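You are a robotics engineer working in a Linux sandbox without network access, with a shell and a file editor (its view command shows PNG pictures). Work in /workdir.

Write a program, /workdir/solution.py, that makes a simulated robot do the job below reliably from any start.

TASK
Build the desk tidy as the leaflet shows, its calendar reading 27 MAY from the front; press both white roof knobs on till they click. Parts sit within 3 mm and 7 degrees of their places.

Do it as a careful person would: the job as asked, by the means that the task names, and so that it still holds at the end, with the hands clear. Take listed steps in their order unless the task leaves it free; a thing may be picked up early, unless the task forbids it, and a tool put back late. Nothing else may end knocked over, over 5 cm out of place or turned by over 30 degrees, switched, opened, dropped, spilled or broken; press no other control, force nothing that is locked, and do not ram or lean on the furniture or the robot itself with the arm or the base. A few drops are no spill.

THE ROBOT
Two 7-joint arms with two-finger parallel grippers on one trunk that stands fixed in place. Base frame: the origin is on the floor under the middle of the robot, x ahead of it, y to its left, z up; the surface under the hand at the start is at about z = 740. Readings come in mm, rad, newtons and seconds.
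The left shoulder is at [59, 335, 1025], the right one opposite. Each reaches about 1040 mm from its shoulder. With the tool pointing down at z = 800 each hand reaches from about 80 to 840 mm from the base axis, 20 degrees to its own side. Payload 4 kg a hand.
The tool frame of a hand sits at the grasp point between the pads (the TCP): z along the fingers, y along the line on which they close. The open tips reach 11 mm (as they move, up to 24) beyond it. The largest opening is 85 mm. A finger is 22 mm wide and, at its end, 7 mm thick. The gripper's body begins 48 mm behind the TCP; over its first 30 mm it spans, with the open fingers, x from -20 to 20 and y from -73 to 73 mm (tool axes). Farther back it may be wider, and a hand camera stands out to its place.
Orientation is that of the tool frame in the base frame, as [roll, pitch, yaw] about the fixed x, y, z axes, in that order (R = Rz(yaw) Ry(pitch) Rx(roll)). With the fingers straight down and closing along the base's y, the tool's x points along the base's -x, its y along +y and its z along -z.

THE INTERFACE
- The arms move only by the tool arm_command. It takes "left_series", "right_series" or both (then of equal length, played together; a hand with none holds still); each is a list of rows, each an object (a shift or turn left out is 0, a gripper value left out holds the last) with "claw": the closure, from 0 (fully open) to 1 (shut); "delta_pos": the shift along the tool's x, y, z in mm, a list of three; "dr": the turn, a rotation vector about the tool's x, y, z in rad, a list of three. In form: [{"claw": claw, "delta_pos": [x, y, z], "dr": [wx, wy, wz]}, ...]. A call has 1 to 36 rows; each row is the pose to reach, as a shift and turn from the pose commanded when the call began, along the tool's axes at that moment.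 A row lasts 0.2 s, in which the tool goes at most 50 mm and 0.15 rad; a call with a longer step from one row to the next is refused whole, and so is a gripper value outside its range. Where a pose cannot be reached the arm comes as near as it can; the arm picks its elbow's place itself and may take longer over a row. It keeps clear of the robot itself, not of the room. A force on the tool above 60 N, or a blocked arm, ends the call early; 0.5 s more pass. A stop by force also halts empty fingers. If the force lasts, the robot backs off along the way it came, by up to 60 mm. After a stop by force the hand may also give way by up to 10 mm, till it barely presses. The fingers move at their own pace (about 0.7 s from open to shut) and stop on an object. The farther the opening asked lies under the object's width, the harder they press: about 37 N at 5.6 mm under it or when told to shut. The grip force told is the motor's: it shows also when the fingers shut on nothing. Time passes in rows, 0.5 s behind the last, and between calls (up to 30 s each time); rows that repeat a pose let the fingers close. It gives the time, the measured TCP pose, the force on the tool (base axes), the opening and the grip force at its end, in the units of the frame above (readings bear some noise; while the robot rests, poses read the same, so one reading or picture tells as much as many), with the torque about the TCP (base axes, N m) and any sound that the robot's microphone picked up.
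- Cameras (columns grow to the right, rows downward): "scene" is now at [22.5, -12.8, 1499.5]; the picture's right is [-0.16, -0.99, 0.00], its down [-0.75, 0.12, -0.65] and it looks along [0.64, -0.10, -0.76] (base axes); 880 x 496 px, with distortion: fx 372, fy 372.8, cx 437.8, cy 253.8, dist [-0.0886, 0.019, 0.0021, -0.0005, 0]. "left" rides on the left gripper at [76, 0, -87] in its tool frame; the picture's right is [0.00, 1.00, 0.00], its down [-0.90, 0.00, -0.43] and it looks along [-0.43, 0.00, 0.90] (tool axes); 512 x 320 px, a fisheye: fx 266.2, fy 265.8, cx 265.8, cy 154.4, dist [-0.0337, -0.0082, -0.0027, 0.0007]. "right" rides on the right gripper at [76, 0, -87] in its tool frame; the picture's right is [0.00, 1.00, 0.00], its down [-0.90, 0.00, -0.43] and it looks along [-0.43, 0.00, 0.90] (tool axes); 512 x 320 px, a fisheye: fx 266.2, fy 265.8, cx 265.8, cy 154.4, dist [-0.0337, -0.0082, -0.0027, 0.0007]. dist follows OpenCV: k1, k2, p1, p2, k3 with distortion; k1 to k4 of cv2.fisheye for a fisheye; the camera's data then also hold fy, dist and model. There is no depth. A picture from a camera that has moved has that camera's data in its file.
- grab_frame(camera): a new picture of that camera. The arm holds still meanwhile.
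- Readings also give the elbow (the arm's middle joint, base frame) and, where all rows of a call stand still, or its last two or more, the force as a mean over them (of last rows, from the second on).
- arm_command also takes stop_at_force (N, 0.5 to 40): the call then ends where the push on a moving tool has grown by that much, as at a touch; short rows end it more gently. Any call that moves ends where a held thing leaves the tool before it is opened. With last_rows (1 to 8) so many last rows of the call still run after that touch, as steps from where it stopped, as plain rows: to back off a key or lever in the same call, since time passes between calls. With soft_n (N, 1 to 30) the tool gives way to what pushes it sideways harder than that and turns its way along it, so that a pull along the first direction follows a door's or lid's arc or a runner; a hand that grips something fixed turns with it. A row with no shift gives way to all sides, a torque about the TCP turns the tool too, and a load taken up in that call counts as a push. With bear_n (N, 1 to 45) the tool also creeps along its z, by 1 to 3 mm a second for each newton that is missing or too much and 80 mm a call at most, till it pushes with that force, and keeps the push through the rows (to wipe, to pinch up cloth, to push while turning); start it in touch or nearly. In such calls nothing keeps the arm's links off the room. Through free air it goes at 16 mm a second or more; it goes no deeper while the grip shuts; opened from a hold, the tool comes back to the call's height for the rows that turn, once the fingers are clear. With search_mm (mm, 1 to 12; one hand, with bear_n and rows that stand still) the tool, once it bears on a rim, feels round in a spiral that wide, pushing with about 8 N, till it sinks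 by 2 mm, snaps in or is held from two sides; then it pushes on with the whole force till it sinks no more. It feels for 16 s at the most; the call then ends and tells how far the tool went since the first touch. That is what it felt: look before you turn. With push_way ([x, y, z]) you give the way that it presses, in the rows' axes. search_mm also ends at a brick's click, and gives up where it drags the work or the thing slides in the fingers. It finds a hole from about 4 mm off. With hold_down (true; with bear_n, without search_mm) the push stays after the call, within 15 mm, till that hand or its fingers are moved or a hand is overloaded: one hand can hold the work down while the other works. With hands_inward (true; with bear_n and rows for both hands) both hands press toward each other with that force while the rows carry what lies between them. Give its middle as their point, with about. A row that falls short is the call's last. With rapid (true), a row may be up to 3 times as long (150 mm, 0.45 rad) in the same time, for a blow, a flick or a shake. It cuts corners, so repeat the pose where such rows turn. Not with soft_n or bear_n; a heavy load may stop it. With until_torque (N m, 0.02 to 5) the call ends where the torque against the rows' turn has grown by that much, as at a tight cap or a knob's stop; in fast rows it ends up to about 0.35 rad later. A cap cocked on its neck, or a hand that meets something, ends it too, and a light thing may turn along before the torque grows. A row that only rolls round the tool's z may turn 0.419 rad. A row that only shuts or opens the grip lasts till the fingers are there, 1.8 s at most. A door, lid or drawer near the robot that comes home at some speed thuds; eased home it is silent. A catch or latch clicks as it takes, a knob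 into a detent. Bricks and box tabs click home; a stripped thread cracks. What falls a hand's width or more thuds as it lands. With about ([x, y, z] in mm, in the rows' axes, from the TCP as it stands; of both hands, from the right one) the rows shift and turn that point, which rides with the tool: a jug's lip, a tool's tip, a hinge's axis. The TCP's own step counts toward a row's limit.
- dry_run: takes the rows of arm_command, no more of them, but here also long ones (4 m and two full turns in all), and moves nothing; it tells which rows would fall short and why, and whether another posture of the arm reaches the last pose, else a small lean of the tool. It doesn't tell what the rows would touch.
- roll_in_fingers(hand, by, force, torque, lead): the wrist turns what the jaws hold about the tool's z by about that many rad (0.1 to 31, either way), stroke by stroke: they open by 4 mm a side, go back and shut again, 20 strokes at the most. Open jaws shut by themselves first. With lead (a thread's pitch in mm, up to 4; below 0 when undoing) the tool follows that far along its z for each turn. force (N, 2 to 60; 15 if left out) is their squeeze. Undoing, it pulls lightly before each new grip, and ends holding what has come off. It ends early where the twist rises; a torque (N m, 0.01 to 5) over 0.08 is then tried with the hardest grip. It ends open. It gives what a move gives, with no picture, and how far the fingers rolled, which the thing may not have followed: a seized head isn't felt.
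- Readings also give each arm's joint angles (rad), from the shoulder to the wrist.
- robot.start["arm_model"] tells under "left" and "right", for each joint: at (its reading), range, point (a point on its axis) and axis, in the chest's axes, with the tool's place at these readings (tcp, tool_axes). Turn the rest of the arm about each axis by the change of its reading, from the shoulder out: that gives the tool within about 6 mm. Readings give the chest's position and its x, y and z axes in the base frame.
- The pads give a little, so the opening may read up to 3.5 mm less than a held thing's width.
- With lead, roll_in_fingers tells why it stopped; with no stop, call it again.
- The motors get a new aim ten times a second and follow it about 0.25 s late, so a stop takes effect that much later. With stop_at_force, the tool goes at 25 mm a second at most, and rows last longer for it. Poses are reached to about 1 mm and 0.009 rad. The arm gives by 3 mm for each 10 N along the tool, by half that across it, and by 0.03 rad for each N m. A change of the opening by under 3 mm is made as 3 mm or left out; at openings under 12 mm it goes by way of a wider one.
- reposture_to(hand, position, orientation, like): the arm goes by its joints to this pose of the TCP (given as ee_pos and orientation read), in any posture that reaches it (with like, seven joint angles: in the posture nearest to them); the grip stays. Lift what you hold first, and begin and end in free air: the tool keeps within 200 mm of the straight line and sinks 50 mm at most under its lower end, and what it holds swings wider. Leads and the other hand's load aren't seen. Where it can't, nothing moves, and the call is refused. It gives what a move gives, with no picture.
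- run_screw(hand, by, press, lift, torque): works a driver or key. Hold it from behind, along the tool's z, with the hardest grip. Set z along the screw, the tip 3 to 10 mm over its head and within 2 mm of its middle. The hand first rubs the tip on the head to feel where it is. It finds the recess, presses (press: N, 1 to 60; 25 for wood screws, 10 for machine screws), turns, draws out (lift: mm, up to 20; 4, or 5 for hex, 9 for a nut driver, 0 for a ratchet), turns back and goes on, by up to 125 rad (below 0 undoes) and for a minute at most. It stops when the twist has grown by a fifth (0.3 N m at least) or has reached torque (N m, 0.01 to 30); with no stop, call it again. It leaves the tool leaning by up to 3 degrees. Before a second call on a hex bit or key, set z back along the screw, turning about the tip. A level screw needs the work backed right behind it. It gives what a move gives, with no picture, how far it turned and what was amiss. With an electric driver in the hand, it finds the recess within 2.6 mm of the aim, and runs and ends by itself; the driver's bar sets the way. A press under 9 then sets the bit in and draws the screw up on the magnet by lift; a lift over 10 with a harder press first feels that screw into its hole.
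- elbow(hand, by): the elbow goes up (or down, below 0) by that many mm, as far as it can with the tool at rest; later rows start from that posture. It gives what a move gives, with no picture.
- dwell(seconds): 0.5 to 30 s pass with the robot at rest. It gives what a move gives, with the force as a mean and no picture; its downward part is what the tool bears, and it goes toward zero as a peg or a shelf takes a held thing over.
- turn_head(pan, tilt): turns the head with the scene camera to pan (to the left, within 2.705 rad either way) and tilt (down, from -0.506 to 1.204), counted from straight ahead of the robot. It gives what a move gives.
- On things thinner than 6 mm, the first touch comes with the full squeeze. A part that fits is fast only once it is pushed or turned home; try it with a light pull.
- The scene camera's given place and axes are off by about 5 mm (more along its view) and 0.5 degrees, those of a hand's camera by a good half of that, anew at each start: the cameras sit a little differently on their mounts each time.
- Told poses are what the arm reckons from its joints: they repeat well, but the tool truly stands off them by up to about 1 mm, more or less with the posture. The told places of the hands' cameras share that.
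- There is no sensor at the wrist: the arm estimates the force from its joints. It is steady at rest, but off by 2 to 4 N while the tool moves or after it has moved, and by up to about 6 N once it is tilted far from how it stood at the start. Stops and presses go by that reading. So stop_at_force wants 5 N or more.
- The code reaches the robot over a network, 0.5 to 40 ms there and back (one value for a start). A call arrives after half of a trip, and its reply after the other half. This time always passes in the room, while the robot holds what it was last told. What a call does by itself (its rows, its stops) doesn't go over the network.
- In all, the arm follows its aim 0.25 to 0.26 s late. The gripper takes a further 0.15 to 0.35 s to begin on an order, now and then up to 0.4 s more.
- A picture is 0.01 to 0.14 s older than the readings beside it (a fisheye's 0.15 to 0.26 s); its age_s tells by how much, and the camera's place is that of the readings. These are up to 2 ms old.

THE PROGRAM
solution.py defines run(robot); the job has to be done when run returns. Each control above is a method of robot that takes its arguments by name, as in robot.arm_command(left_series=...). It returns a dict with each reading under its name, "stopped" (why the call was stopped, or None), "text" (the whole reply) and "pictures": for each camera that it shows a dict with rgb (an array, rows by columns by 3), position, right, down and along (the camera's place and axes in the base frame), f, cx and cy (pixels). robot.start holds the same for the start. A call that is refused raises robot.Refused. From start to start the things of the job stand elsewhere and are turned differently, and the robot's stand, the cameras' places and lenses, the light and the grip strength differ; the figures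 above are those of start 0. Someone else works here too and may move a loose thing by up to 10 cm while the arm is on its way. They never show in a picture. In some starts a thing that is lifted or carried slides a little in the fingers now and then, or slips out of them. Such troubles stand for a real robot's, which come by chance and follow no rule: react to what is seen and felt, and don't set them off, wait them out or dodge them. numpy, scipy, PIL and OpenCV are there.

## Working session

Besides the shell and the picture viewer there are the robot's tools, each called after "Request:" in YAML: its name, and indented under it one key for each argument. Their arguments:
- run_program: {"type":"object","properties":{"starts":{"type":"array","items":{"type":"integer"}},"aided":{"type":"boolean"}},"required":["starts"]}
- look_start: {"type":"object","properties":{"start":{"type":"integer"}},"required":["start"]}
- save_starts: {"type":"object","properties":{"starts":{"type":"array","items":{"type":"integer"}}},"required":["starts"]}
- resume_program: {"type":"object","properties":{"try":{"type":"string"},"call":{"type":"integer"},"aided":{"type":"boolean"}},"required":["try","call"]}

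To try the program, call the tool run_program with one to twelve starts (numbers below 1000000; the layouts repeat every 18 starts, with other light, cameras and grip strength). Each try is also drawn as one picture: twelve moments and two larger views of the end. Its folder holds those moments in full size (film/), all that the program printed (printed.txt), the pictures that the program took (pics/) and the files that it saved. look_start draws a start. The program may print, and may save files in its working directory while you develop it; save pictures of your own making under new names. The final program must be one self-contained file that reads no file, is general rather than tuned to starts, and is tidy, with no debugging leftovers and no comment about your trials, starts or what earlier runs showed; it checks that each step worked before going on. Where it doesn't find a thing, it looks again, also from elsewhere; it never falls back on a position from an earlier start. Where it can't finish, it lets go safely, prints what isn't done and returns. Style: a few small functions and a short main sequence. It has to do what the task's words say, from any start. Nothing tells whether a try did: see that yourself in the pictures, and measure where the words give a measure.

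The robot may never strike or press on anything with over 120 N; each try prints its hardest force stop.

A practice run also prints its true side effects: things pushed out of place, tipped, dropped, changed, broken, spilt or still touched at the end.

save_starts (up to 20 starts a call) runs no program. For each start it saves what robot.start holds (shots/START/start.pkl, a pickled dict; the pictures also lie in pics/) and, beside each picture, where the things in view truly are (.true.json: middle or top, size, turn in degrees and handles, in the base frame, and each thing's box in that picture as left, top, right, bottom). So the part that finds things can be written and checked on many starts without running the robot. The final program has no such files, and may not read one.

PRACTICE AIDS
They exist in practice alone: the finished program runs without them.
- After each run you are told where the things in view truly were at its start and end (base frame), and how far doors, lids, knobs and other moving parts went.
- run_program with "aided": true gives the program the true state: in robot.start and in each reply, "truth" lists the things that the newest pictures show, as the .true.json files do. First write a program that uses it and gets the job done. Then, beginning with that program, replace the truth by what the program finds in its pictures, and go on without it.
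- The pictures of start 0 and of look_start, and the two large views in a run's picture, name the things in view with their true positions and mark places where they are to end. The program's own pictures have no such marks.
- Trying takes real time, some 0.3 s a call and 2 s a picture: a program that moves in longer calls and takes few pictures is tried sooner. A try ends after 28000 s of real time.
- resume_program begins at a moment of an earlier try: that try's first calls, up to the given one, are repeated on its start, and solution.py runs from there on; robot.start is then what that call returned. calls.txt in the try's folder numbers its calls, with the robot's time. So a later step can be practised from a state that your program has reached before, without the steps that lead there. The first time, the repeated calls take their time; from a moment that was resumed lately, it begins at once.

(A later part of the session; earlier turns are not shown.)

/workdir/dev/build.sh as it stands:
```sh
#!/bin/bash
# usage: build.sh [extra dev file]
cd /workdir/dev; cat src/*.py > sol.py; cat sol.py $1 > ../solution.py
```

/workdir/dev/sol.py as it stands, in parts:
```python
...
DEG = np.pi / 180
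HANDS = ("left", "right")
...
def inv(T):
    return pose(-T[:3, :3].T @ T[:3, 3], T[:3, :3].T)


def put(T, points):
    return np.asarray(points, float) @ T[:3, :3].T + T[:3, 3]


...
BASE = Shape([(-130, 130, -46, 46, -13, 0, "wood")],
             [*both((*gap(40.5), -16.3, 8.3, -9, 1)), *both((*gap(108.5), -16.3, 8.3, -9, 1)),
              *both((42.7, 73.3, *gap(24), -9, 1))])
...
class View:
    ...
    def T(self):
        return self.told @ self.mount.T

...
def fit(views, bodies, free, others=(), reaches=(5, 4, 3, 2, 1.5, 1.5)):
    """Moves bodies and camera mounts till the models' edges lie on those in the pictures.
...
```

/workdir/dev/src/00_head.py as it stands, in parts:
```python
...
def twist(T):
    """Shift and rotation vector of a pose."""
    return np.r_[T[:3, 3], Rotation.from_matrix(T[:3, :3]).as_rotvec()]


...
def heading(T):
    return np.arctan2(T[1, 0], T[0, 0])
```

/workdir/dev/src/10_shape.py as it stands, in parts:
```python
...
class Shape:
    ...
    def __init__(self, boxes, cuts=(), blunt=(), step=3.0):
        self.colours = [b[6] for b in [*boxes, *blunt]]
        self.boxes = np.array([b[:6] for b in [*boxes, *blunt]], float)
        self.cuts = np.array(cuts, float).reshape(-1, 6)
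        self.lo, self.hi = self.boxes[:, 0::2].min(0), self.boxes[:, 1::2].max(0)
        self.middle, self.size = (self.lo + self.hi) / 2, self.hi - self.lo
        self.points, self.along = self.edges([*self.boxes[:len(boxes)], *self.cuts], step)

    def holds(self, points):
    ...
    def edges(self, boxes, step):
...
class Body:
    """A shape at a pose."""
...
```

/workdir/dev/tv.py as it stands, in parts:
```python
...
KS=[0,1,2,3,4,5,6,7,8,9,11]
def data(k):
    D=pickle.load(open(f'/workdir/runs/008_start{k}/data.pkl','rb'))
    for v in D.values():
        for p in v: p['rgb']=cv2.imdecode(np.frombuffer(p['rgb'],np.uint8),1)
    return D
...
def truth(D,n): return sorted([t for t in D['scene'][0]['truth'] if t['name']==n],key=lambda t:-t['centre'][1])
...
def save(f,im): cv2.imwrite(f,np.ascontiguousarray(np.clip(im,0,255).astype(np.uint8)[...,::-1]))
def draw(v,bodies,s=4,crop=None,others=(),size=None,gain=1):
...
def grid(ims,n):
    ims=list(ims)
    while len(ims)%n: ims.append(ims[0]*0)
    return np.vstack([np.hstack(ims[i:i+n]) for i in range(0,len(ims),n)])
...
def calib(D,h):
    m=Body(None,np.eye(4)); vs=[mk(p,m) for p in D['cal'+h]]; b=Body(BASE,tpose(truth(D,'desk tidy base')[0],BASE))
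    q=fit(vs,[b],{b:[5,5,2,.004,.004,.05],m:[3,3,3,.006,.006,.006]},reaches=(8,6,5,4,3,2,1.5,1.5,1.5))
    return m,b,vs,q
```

View /tmp/m2.png

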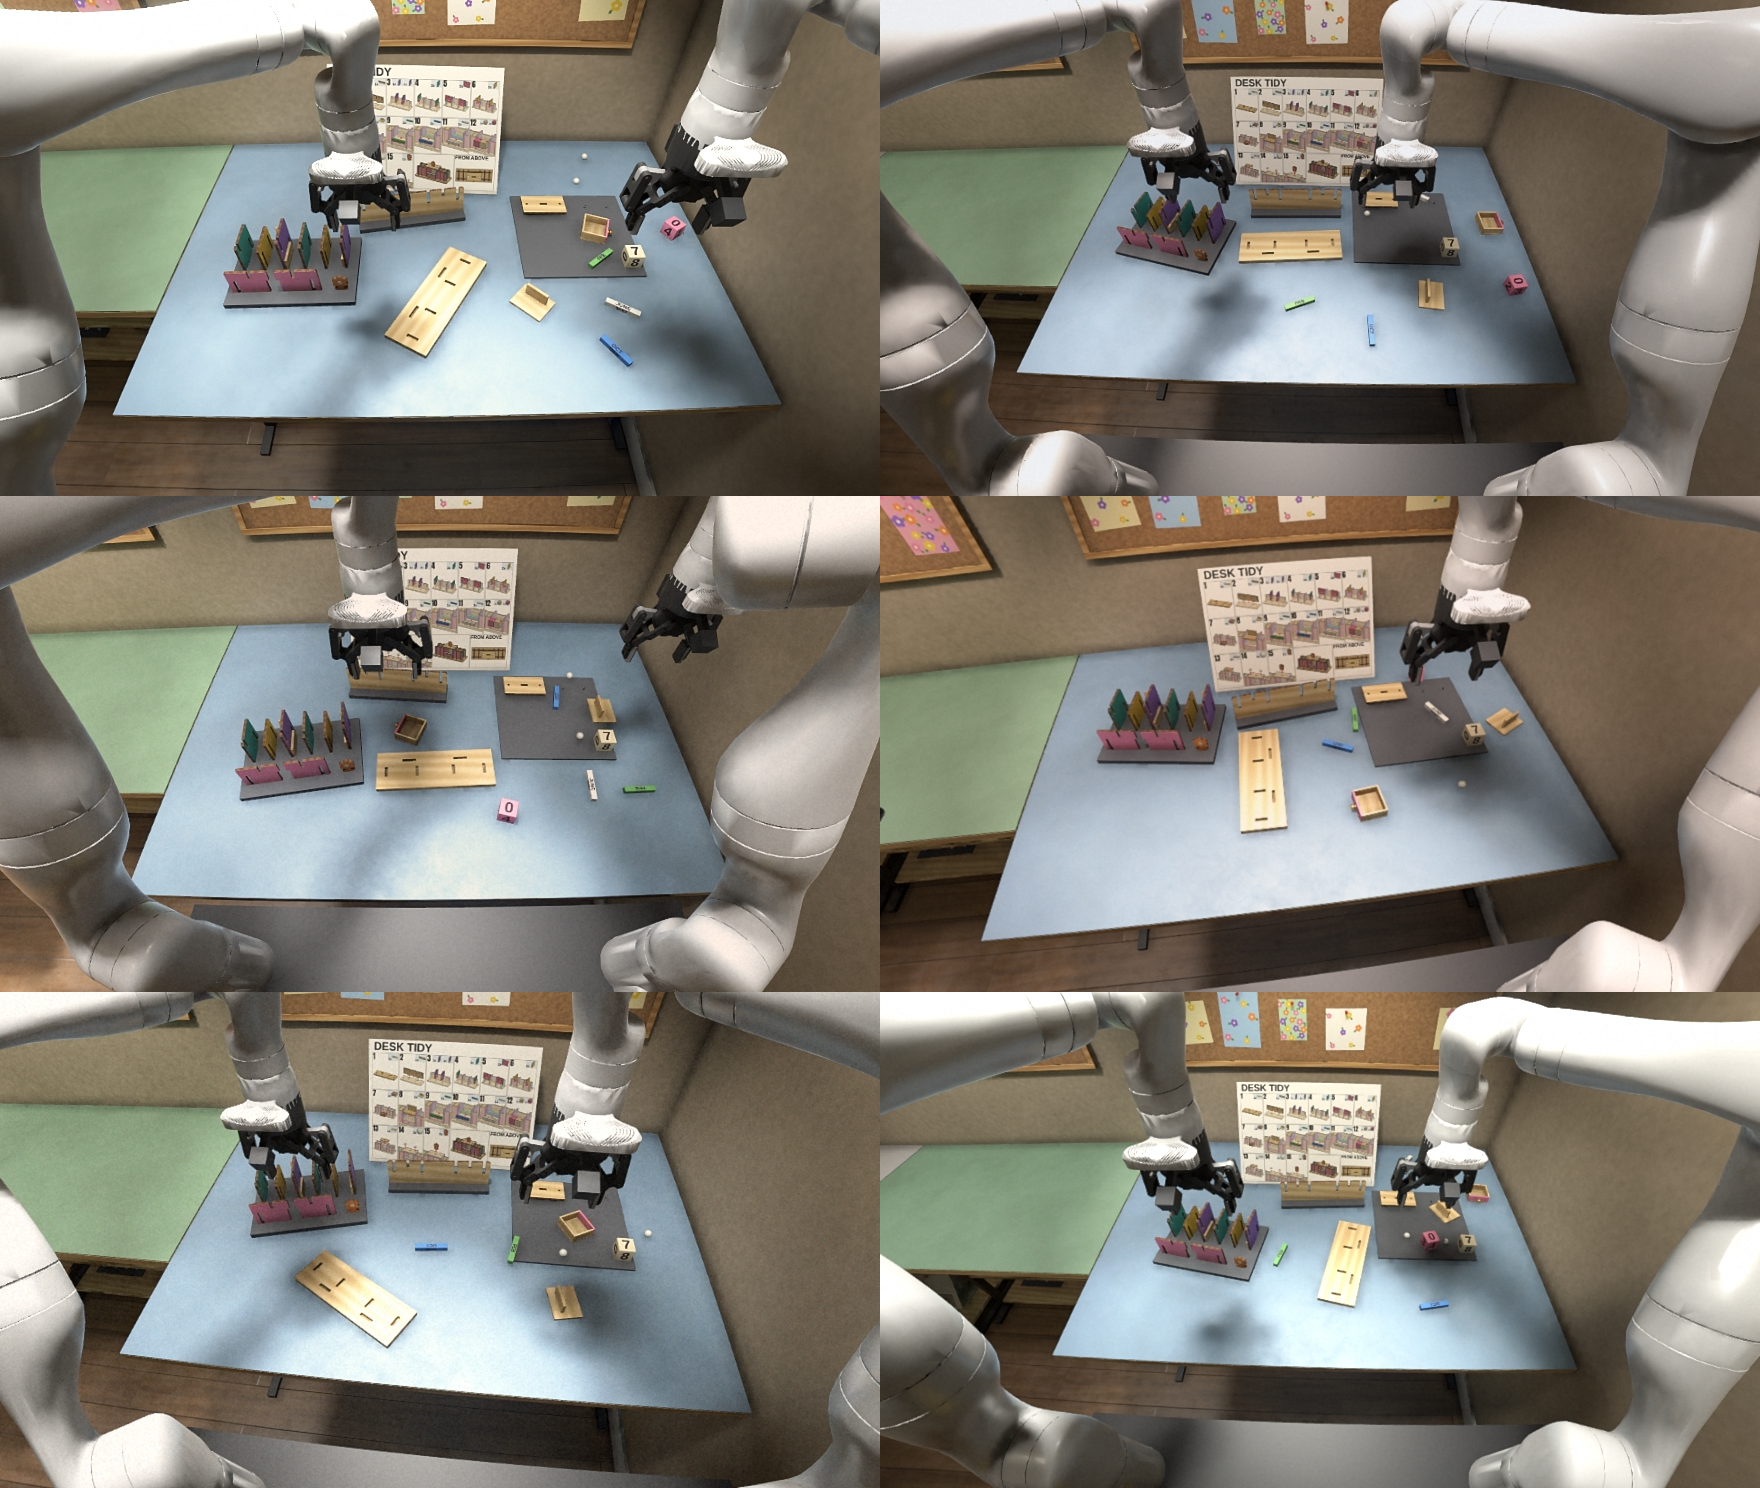

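View /tmp/m1.png

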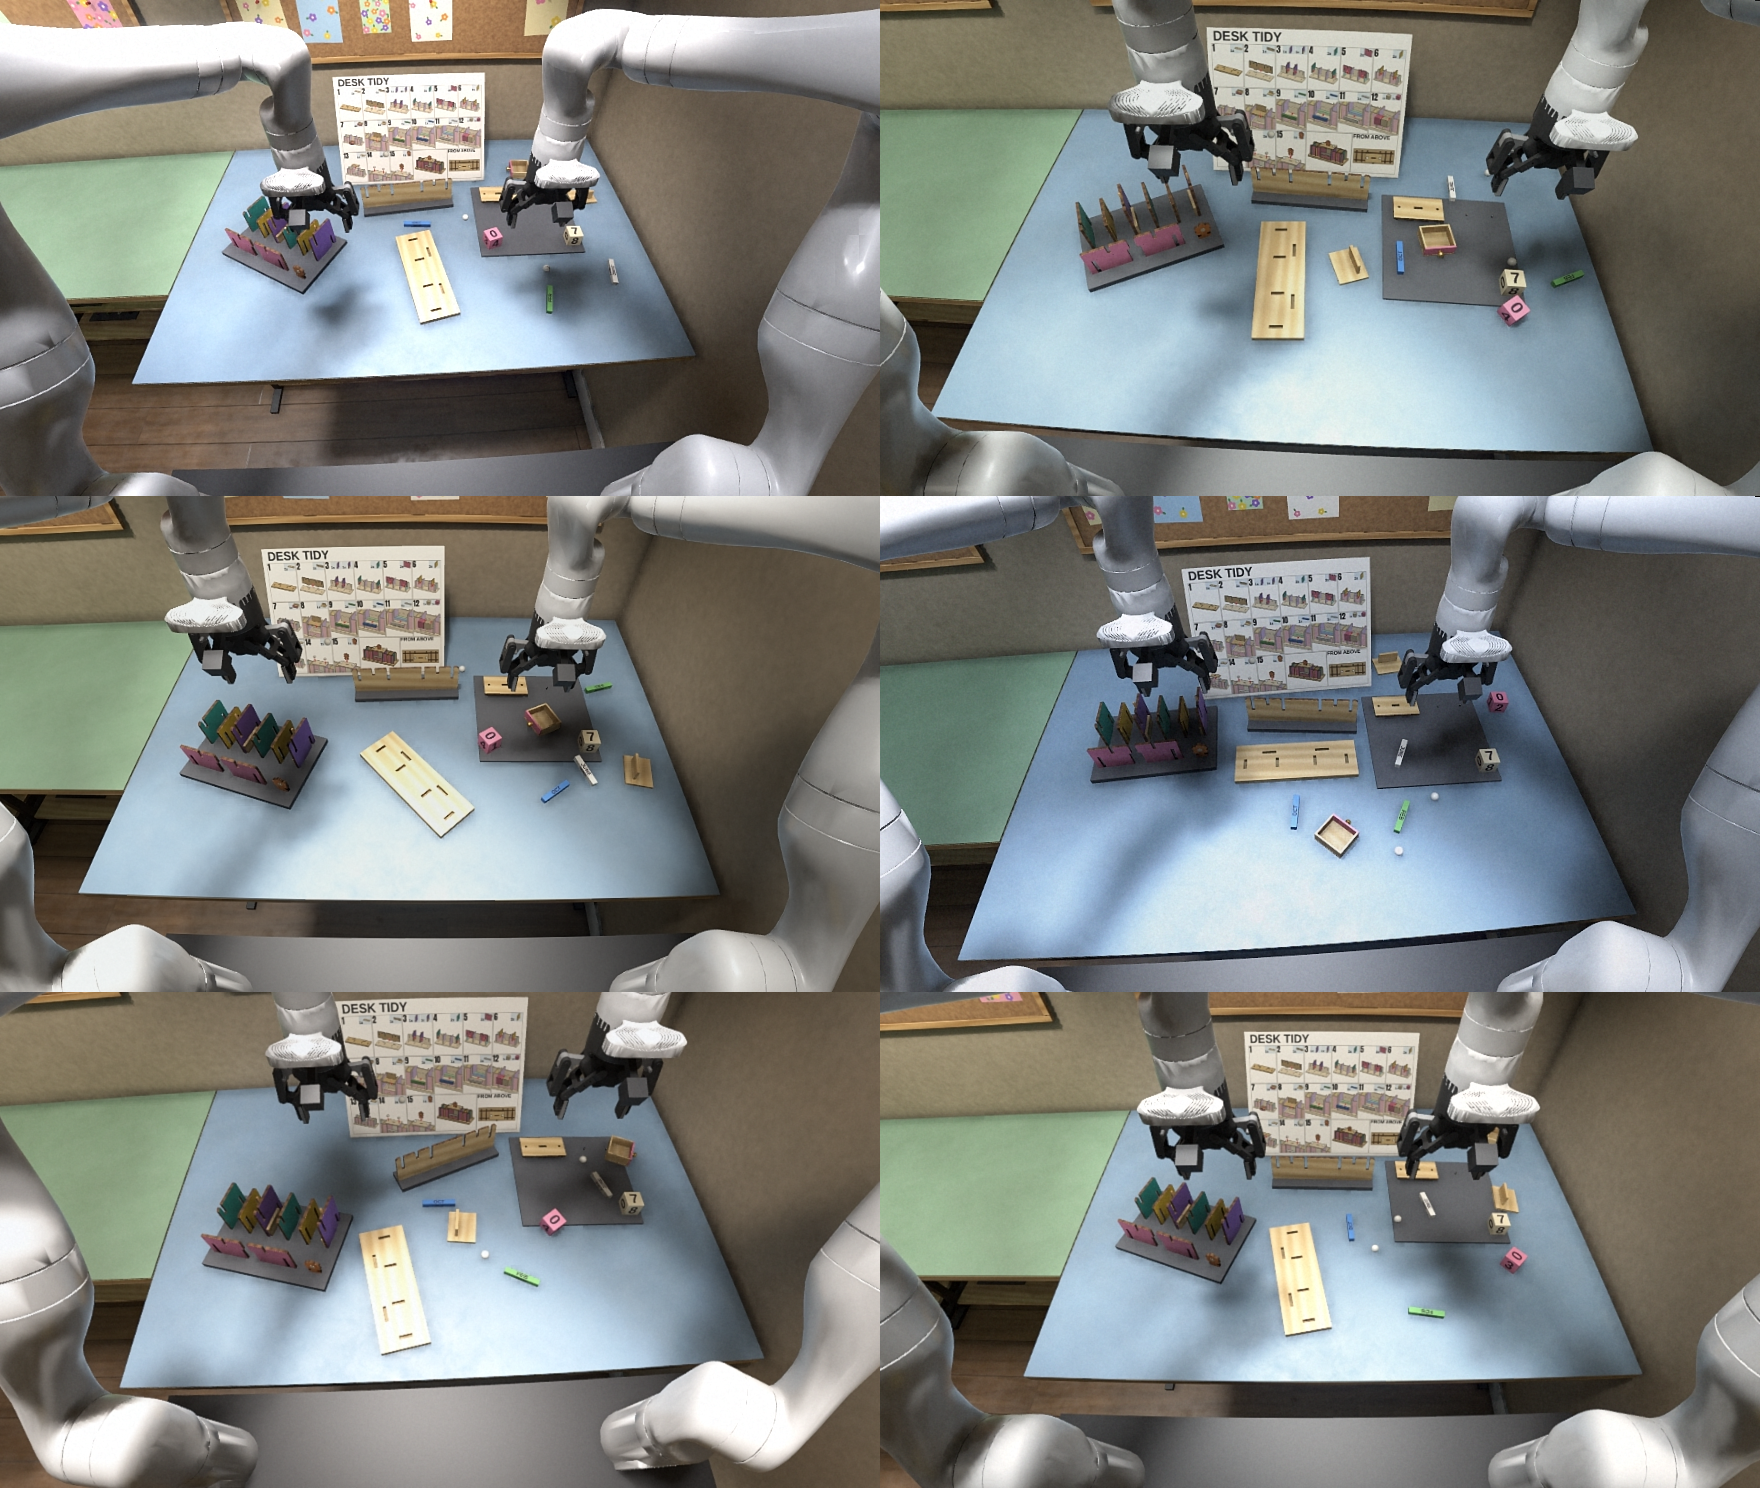

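View /tmp/l1.png

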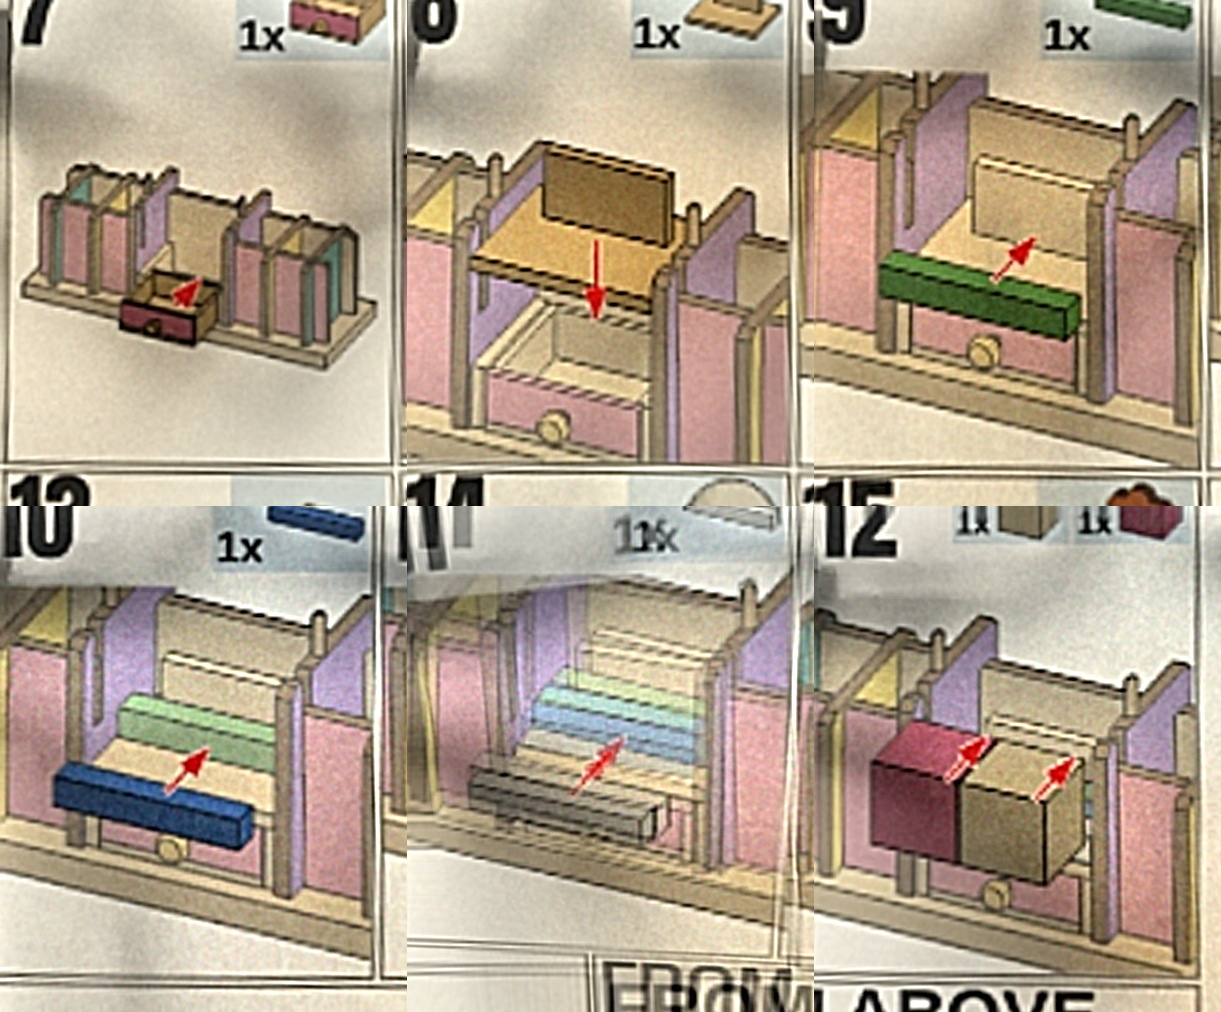

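```bash
cd /workdir/dev; ./build.sh; cat > t1.py <<'E'
from tv import *
D=data(3)
m,b,vs,q=calib(D,'left')
print(q,twist(m.T),b.T[:3,3],truth(D,'desk tidy base')[0])
print([p.get('age_s') for p in D['calleft']], D['calleft'][0].keys())
save('/tmp/a.png',grid([draw(v,[b],s=3,size=(900,560)) for v in vs[:2]+vs[3:]],2))
E
python t1.py
```

```text
[np.float64(0.8420245398773006)] [1.04 0.25 1.29 0.   0.   0.02] [601.56  75.78 751.96] {'name': 'desk tidy base', 'centre': [602.0, 74.0, 746.0], 'size': [260.0, 92.0, 13.0], 'yaw': -90.0, 'tilt': 0, 'foot_top_z': [740.0, 753.0]}
[0.178, 0.161, 0.177, 0.16, 0.174] dict_keys(['position', 'right', 'down', 'along', 'f', 'cx', 'cy', 'fy', 'dist', 'model', 'age_s', 'rgb', 'tool', 'truth'])
```

View /tmp/a.png

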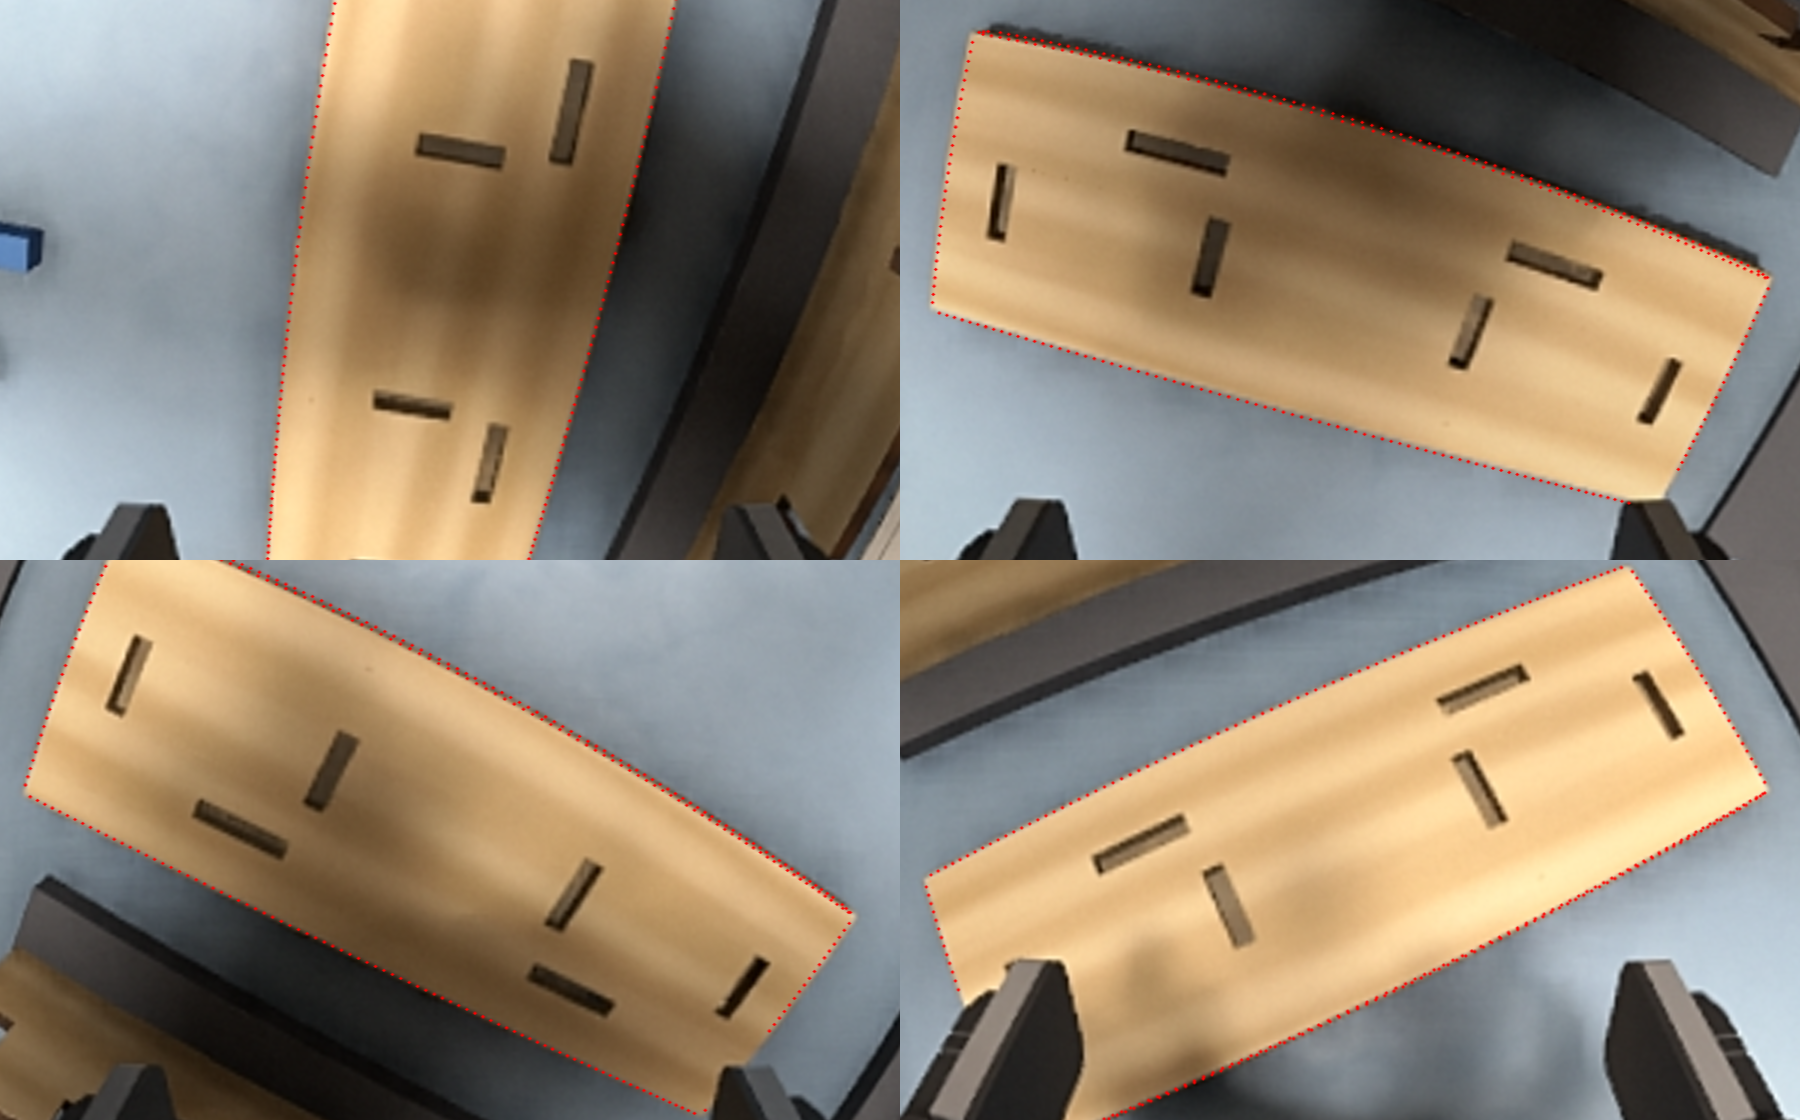

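```bash
cd /workdir/dev; python - <<'E'
import re
s=open('src/10_shape.py').read()
s=s.replace("""        self.points, self.along = self.edges([*self.boxes[:len(boxes)], *self.cuts], step)
""","""        sharp = self.boxes[:len(boxes)]
        rims = [np.clip(cut.reshape(3, 2), box[0::2, None], box[1::2, None]) for cut in self.cuts for box in sharp]
        self.points, self.along = self.edges([*sharp, *(r for r in rims if np.ptp(r, axis=1).all())], step)
""")
open('src/10_shape.py','w').write(s)
E
./build.sh; cat > t1.py <<'E'
from tv import *
for k in KS:
    D=data(k); t=truth(D,'desk tidy base')[0]
    for h in HANDS:
        m,b,vs,q=calib(D,h)
        # per-view pose
        R=[]
        for v in vs:
            c=Body(BASE,b.T.copy()); fit([v],[c],{c:[5,5,5,1e-4,1e-4,.05]},reaches=(3,2,1.5,1.5)); R.append(twist(inv(b.T)@c.T))
        R=np.array(R)
        print(k,h,'%.2f'%q[0],twist(m.T)*[1,1,1,57,57,57],b.T[:3,3]-t['centre'],'%.1f'%((heading(b.T)/DEG-t['yaw']+180)%360-180),'sd',R.std(0)[[0,1,2,5]]*[1,1,1,57])
E
python t1.py
```

```text
0 left 0.86 [ 0.05  3.26  1.6   0.21 -0.57  0.65] [ 0.24 -0.41  5.38] -1.0 sd [0.24 0.33 0.23 0.35]
0 right 0.91 [-1.81 -0.23  2.17 -0.06  0.04 -0.33] [-0.24 -0.31  5.4 ] 0.7 sd [0.32 0.11 0.51 0.16]
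1 left 0.81 [-0.53 -0.17  5.31 -0.13  0.31 -0.41] [ 1.24 -0.3   5.35] 0.9 sd [0.36 0.23 0.5  0.59]
1 right 0.73 [ 1.23 -0.44  1.75 -0.26  0.39 -0.3 ] [ 0.12 -2.16  6.05] -0.0 sd [1.42 0.69 0.57 0.7 ]
2 left 0.67 [ 1.41  0.36  1.01  0.29  0.36 -0.94] [0.94 1.83 6.76] -0.2 sd [1.26 1.18 0.59 0.69]
2 right 0.90 [ 2.07  1.1   5.21 -0.74 -0.03  0.3 ] [ 0.81 -0.16  5.1 ] -0.9 sd [0.36 0.16 0.47 0.18]
3 left 0.83 [1.11 0.01 1.28 0.   0.03 1.03] [-0.42  1.73  6.04] -0.8 sd [0.46 0.33 0.28 0.1 ]
3 right 0.85 [ 0.84 -0.56 -6.17 -0.43 -0.08 -0.24] [-0.26  0.82  7.24] 0.3 sd [0.23 0.41 0.69 0.19]
4 left 0.86 [ 0.6   0.49 -8.37 -0.11 -0.13  0.64] [ 0.36 -2.03  6.53] -1.0 sd [0.19 0.27 0.44 0.38]
4 right 0.95 [-1.12  0.75 -4.04  0.37  0.11 -0.56] [ 0.19 -0.53  6.15] 0.5 sd [0.15 0.14 0.28 0.08]
5 left 0.75 [ 2.09  1.96  2.02  0.48 -1.    0.65] [ 2.14 -0.35  6.89] -1.4 sd [1.29 0.26 0.38 0.15]
5 right 0.86 [-3.44  0.96 -1.68 -0.35  0.47  0.48] [ 1.17 -0.84  8.5 ] -0.8 sd [0.21 0.13 0.23 0.28]
6 left 0.89 [ 0.04 -1.53 -0.48  0.06  0.12 -0.31] [ 0.83 -1.54  6.18] 0.2 sd [0.3  0.28 0.43 0.1 ]
6 right 0.84 [ 6.98  0.5   0.11 -0.47 -1.09  1.87] [0.85 0.62 6.33] -2.1 sd [0.32 0.35 0.27 0.11]
7 left 0.95 [-2.31 -2.39  1.63 -0.41  0.14 -1.11] [ 1.42 -1.46  6.43] 0.3 sd [0.24 0.17 0.31 0.07]
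7 right 0.82 [ 1.03 -0.11 -2.25 -0.53 -0.18  0.89] [-0.44 -0.99  7.5 ] -0.7 sd [0.79 0.14 0.49 0.35]
8 left 0.85 [-0.48  0.42  3.79  0.19  0.05  0.4 ] [ 0.44 -2.69  4.42] -0.2 sd [0.45 0.19 0.39 0.09]
8 right 0.68 [-2.2   0.16 -2.91 -0.28  0.83 -0.28] [-0.56 -1.31  7.26] 0.4 sd [0.18 0.81 0.31 0.09]
9 left 0.84 [ 6.3   2.91  1.38 -0.16 -0.1   0.55] [0.14 1.67 5.97] -0.7 sd [0.69 0.1  0.21 0.15]
9 right 0.78 [ 0.51 -0.47 -0.58 -0.3   0.05 -0.17] [0.   0.75 5.95] 0.2 sd [0.33 0.26 0.38 0.09]
11 left 0.87 [-1.12 -2.23  4.77 -0.36  0.26 -1.16] [ 1.99 -1.39  5.1 ] 0.9 sd [0.27 0.26 0.37 0.18]
11 right 0.75 [-0.96 -1.11  0.19 -0.35  0.4   0.45] [-0.32  0.22  6.34] -1.3 sd [0.24 0.67 0.54 0.47]
```

```bash
cd /workdir/dev; cat > t1.py <<'E'
from tv import *
for k,h in [(2,'left'),(1,'right'),(5,'left'),(4,'right'),(8,'right'),(9,'left')]:
    D=data(k); t=truth(D,'desk tidy base')[0]
    m,b,vs,q=calib(D,h); print(k,h,t['centre'],t['yaw'])
    for v,p in zip(vs,D['cal'+h]):
        c=Body(BASE,b.T.copy()); q=fit([v],[c],{c:[5,5,5,.02,.02,.05]},reaches=(5,4,3,2,1.5,1.5)); 
        tt=[x for x in p['truth'] if x['name']=='desk tidy base']
        print('  %.2f'%q[0],twist(inv(b.T)@c.T)*[1,1,1,57,57,57],p['tool'][0],p['age_s'],put(inv(v.tool),v.told[:3,3]),tt and (tt[0]['centre'],tt[0]['yaw']))
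E
python t1.py; sed -n 1,30p ../runs/008_start2/log.txt | cut -c1-220; head -30 ../runs/008_start2/calls.txt | cut -c1-150
```

```text
2 left [695.0, -43.0, 746.0] -89.0
  0.95 [-2.45  3.06 -1.69  0.5   0.67  1.76] [594.3  15.3 890.1] 0.248 [ 77.76   0.99 -86.  ] ([695.0, -43.0, 746.0], -89.0)
  0.98 [ 1.67  0.01 -0.53 -0.15  0.57 -0.11] [594.4  15.3 890.1] 0.244 [ 77.59  -1.02 -85.8 ] ([695.0, -43.0, 746.0], -89.0)
  0.79 [-0.28  0.17 -0.57  0.32  0.49  0.12] [594.5  16.5 890. ] 0.239 [ 75.41  -1.14 -85.85] ([695.0, -43.0, 746.0], -89.0)
  0.88 [ 0.65 -0.56 -0.06 -0.15  0.43 -0.12] [594.1  15.6 890.3] 0.244 [ 74.76   0.96 -86.05] ([695.0, -43.0, 746.0], -89.0)
  0.81 [-0.21  0.03  0.02  0.    0.03  0.67] [627.8  -3.8 871.1] 0.248 [ 75.26   1.01 -86.05] ([695.0, -43.0, 746.0], -89.0)
1 right [472.0, -4.0, 746.0] 5.0
  0.97 [ 1.25  1.43 -0.2   0.09 -0.58  1.72] [471.6  -4.3 890.2] 0.244 [ 76.2   -0.34 -86.25] ([472.0, -4.0, 746.0], 5.0)
  0.98 [-0.04  0.1   0.48  0.38 -0.02  0.01] [471.2  -4.  890.1] 0.247 [ 76.04  -0.34 -86.1 ] ([472.0, -4.0, 746.0], 5.0)
  0.99 [-2.8   0.21 -0.29 -0.06  0.85 -0.31] [471.4  -4.2 889.6] 0.25 [ 75.86   0.47 -86.28] ([472.0, -4.0, 746.0], 5.0)
  0.97 [-0.02  0.01 -0.06 -0.26  0.02  0.02] [472.2  -4.6 889.9] 0.253 [ 76.85   0.4  -86.4 ] ([472.0, -4.0, 746.0], 5.0)
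  1.00 [ 0.17 -0.45 -0.61 -0.62  0.02  0.7 ] [422.6 -43.  862.7] 0.227 [ 75.66   0.17 -86.64] ([472.0, -4.0, 746.0], 5.0)
5 left [540.0, -95.0, 746.0] -130.0
  0.89 [-0.1   0.3   0.87 -1.15  0.52  0.44] [524.4 -80.9 889.8] 0.193 [ 75.82   1.41 -85.85] ([540.0, -95.0, 746.0], -130.0)
  1.00 [ 2.11 -0.16  0.91  0.37  1.03 -0.2 ] [523.8 -81.5 889.3] 0.204 [ 77.56   0.57 -86.21] ([540.0, -95.0, 746.0], -130.0)
  1.00 [-0.12  0.24  1.    1.1   0.52 -0.06] [524.  -80.4 889.8] 0.205 [ 77.57  -1.32 -85.7 ] ([540.0, -95.0, 746.0], -130.0)
  0.93 [ 2.86 -0.22  0.14 -0.18 -0.32 -0.03] [523.2 -81.2 889.1] 0.206 [ 75.4   -1.14 -85.7 ] ([540.0, -95.0, 746.0], -130.0)
  0.96 [ 0.95 -0.45  0.68 -0.75  0.68  0.3 ] [510.9 -69.3 878.1] 0.192 [ 75.54   0.75 -85.44] ([540.0, -95.0, 746.0], -130.0)
4 right [624.0, 13.0, 746.0] -81.0
  0.96 [ 0.25 -0.31  0.46  0.    0.27  0.26] [589.6  -8.5 891.1] 0.188 [ 76.41  -0.74 -86.2 ] ([624.0, 13.0, 746.0], -81.0)
  1.00 [ 0.33  0.11  0.06  0.11  0.11 -0.  ] [589.7  -8.6 890.7] 0.194 [ 75.88   0.09 -86.1 ] ([624.0, 13.0, 746.0], -81.0)
  0.98 [-0.11 -0.11  0.18  0.56  0.08 -0.06] [589.6  -8.4 890.1] 0.175 [ 76.29   0.07 -86.35] ([624.0, 13.0, 746.0], -81.0)
  0.98 [ 0.17  0.16 -0.64 -0.02  0.32  0.05] [589.3  -8.3 890.3] 0.188 [ 76.68   0.16 -86.35] ([624.0, 13.0, 746.0], -81.0)
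  0.94 [-0.27  0.09 -0.61  0.44  0.1  -0.04] [571.  -20.2 863. ] 0.187 [ 75.97   0.24 -86.65] ([624.0, 13.0, 746.0], -81.0)
8 right [472.0, 38.0, 746.0] -138.0
  0.78 [ 0.67  0.39 -0.33 -0.43  0.89  0.49] [472.1  37.8 890.1] 0.184 [ 76.21  -0.75 -86.05] ([472.0, 38.0, 746.0], -138.0)
  0.95 [ 0.2  -1.82 -0.37  0.46  0.23  0.23] [472.   37.8 890.1] 0.18 [ 75.38  -0.06 -86.05] ([472.0, 38.0, 746.0], -138.0)
  0.85 [-0.41  0.22 -0.18 -0.92 -0.36 -0.01] [472.3  38.1 890.3] 0.199 [ 76.17   0.83 -86.26] ([472.0, 38.0, 746.0], -138.0)
  0.77 [-0.14 -0.69 -0.61 -3.22 -0.53  0.2 ] [471.6  38.2 889.7] 0.186 [ 77.03   0.29 -86.4 ] ([472.0, 38.0, 746.0], -138.0)
  0.97 [ 0.02 -0.12 -0.24  0.34  0.12 -0.01] [425.4  -3.3 863.3] 0.178 [ 75.52   0.19 -86.49] ([472.0, 38.0, 746.0], -138.0)
9 left [551.0, 13.0, 746.0] -90.0
  0.98 [ 1.78 -0.04  0.17  0.26  0.26  0.07] [551.5  12.3 889.8] 0.171 [ 77.41   0.46 -86.1 ] ([551.0, 13.0, 746.0], -90.0)
  0.81 [-0.05  0.03  0.27  0.46 -0.03 -0.07] [552.   13.6 890.3] 0.186 [ 76.47  -1.08 -86.02] ([551.0, 13.0, 746.0], -90.0)
  0.98 [ 0.12  0.25  0.12 -0.12  0.18 -0.3 ] [551.1  12.6 890. ] 0.181 [ 75.21  -0.92 -86.05] ([551.0, 13.0, 746.0], -90.0)
  0.88 [ 0.18  0.02  0.14 -0.47  0.44  0.3 ] [551.6  13.2 889.7] 0.163 [ 75.47   1.25 -85.9 ] ([551.0, 13.0, 746.0], -90.0)
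  0.89 [ 0.33  0.01 -0.22  0.05  0.13  0.13] [500.7  48.1 863.3] 0.176 [ 75.49  -0.82 -86.65] ([551.0, 13.0, 746.0], -90.0)
right [ 210. -410. 1050.] err [-0.8  0.   0.2] [ 0.004 -0.007  0.001] sw 23 q [-1.311, -0.401, -0.463, 2.096, -0.185, 1.408, 0.913] an [ 0.    1.37 -0.49] F [0.3, 1.6, -0.6] w 85.0
elbow 23 -> 16 dt 1.1 [-0.6 -0.1  0.1]
left [ 210.  410. 1050.] err [-0.4 -0.4  0. ] [-0.006  0.002  0.003] sw -3 q [-0.661, -0.332, -0.099, 2.103, -0.037, 1.374, 0.571] an [0.   1.37 0.49] F [0.0, -0.7, -0.9] w 85.0
left [594.6  16.  920. ] err [ 0.1 -0.3 -0.2] [ 0.006  0.002 -0.002] sw 30 q [0.305, 0.923, -0.593, 0.937, 0.473, 1.401, -0.248] an [-0.    1.33 -0.  ] F [0.1, 0.5, -1.0] w 85.0
elbow 30 -> 16 dt 1.4 [-0.3 -0.5  0. ]
left [594.6  16.  890. ] err [-0.3 -0.7  0.1] [-0.     0.002  0.   ] sw -7 q [0.616, 0.869, 0.202, 1.021, -0.162, 1.265, -2.105] an [ 0.    1.26 -2.2 ] F [-0.2, 0.4, -0.2] w 85.0
left [594.6  16.  890. ] err [-0.2 -0.7  0.1] [-0.001 -0.     0.   ] sw 7 q [0.482, 0.874, -0.113, 1.012, 0.091, 1.26, -0.801] an [-0.    1.26 -0.75] F [-1.0, 0.5, -0.7] w 85.0
left [594.6  16.  890. ] err [-0.1  0.5  0. ] [-0.002 -0.    -0.002] sw 23 q [0.335, 0.916, -0.466, 1.007, 0.379, 1.292, 0.543] an [0.   1.26 0.75] F [0.1, -0.7, -1.3] w 85.0
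left [594.6  16.  890. ] err [-0.5 -0.4  0.3] [ 0.    -0.002  0.   ] sw 37 q [0.243, 0.979, -0.744, 1.0, 0.614, 1.356, 1.866] an [0.   1.26 2.2 ] F [0.0, -0.8, 0.1] w 85.0
left [641.2 -11.4 862.9] err [-13.6   7.6   7.7] [ 1.115 -0.572 -1.767] sw -67 q [1.218, 1.143, 1.426, 1.658, -1.634, 1.108, -3.058] an [ 3.14  0.01 -3.14] F [0.1, -0.1, -1.9] w 85.0
elbow -67 -> -51 dt 1.3 [0.2 0.  0.5]
left [723.6  41.8 894. ] err [-0.8  0.1 -0.2] [-0.002  0.002  0.   ] sw -61 q [1.073, 1.115, 1.3, 1.653, -1.888, 0.881, 1.241] an [ 3.14  0.   -3.14] F [-1.5, 0.6, -1.4] w 85.0
elbow -61 -> -14 dt 2.5 [-0.1  0.8  0.2]
left [606.8 283.8 928. ] err [-1.2 -0.2 -0. ] [-0.008 -0.001  0.002] sw -26 q [0.707, 0.546, 0.922, 1.859, -0.885, 0.648, 0.775] an [ 0.    0.45 -0.  ] F [0.7, 0.3, -1.4] w 85.0
elbow -26 -> -7 dt 2.0 [-0.9 -0.1 -0.6]
left [536.5 289.7 893.1] err [2.8 0.1 2.4] [0.003 0.026 0.001] sw 22 q [-0.396, 0.616, -0.646, 2.529, -0.337, -0.909, 0.463] an [-3.14  0.94  3.14] F [-0.6, -0.7, -1.1] w 85.0
elbow 22 -> 22 dt 0.8 [ 2.9 -0.1  1.7]
left [506.5 289.7 953.1] err [ 14.5   0.2 -12.4] [ 1.253 -0.085 -0.914] sw 118 q [-0.59, 1.613, -2.138, 2.529, -1.016, -2.049, -3.067] an [ 3.12  0.67 -3.14] F [-1.2, 0.4, -0.9] w 85.0
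left [ 210.  410. 1050.] err [1.2 1.3 1.9] [ 0.002  0.002 -0.005] sw 101 q [-1.457, 0.988, -2.503, 2.084, -2.59, -1.892, 2.042] an [0.   1.37 0.49] F [0.7, -0.8, -2.0] w 85.0
elbow 101 -> 35 dt 2.9 [1.3 1.  1.4]
right [625.  -74.6 920. ] err [-0.9  0.3 -0.3] [ 0.001 -0.002 -0.   ] sw -40 q [0.129, 0.963, -0.796, 0.953, 0.634, 1.431, -0.333] an [-0.    1.33 -0.  ] F [0.4, -0.2, 0.8] w 85.0
elbow -40 -> -7 dt 2.1 [-0.7  0.3  0.4]
right [625.  -74.6 890. ] err [-0.7 -0.2 -0.2] [ 0.006 -0.001  0.005] sw -29 q [0.187, 0.935, -0.579, 1.011, 0.469, 1.307, 1.943] an [ 0.    1.26 -2.2 ] F [-1.0, 1.7, 1.5] w 85.0
right [625.  -74.6 890. ] err [-0.5  0.2  0.5] [ 0.002  0.001 -0.   ] sw -14 q [0.312, 0.885, -0.258, 1.012, 0.206, 1.267, 0.634] an [ 0.    1.26 -0.75] F [1.3, 0.8, -0.1] w 85.0
right [625.  -74.6 890. ] err [-0.2  0.1  0.7] [ 0.003 -0.001 -0.002] sw 2 q [0.457, 0.864, 0.082, 1.021, -0.068, 1.257, -0.71] an [-0.    1.26  0.75] F [1.3, -0.3, 0.5] w 85.0
right [625.  -74.6 890. ] err [-0.3 -0.2  0.3] [-0.002 -0.001  0.001] sw 17 q [0.599, 0.883, 0.408, 1.028, -0.323, 1.286, -2.012] an [-0.    1.26  2.2 ] F [-0.2, 0.7, -0.6] w 85.0
right [638.1 -68.7 862.9] err [-0.5  0.5  0.3] [0.005 0.002 0.002] sw -0 q [0.442, 0.653, 0.035, 1.881, 0.309, -0.096, -0.314] an [-3.14  0.09  3.14] F [-1.4, -0.8, 2.8] w 85.0
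right [ 479.5 -114.7  848. ] err [-0.1 -0.2  0.1] [ 0.001 -0.001  0.003] sw 0 q [0.513, 0.457, 0.058, 2.258, 0.286, -0.105, -0.284] an [-3.14  0.1   3.14] F [-0.6, -1.7, 1.6] w 85.0
right [ 436.5 -283.7  853. ] err [-0.2  0.1  0.4] [-0.001  0.002 -0.002] sw 3 q [0.271, 0.326, 0.188, 2.531, 0.284, -0.241, -0.281] an [-3.14  0.24  3.14] F [-1.0, 0.1, 0.9] w 85.0
right [ 779.8 -545.9  842. ] err [-8.4  6.5 -0.4] [ 0.07  -0.02  -0.117] sw 1 q [-0.26, 0.894, 0.056, 1.281, 3.039, -0.447, 3.077] an [-0.    0.47 -0.  ] F [-1.1, 0.6, 0.8] w 85.0
1 4.6 s arm_command
2 5.7 s arm_command
3 6.8 s elbow
4 11.4 s arm_command
5 12.5 s arm_command
6 13.6 s turn_head
7 13.6 s grab_frame
8 16.7 s arm_command
9 18.1 s elbow
10 21.8 s arm_command
11 21.8 s grab_frame
12 24.5 s arm_command
13 24.5 s grab_frame
14 27.3 s arm_command
15 27.3 s grab_frame
16 30.0 s arm_command
17 30.0 s grab_frame
18 34.5 s arm_command
19 39.0 s arm_command
20 41.2 s arm_command
21 41.9 s arm_command
22 43.2 s elbow
23 43.2 s grab_frame
24 47.8 s arm_command
25 50.1 s arm_command
26 52.6 s elbow
27 52.6 s grab_frame
28 54.5 s arm_command
29 56.5 s elbow
30 56.5 s grab_frame
```

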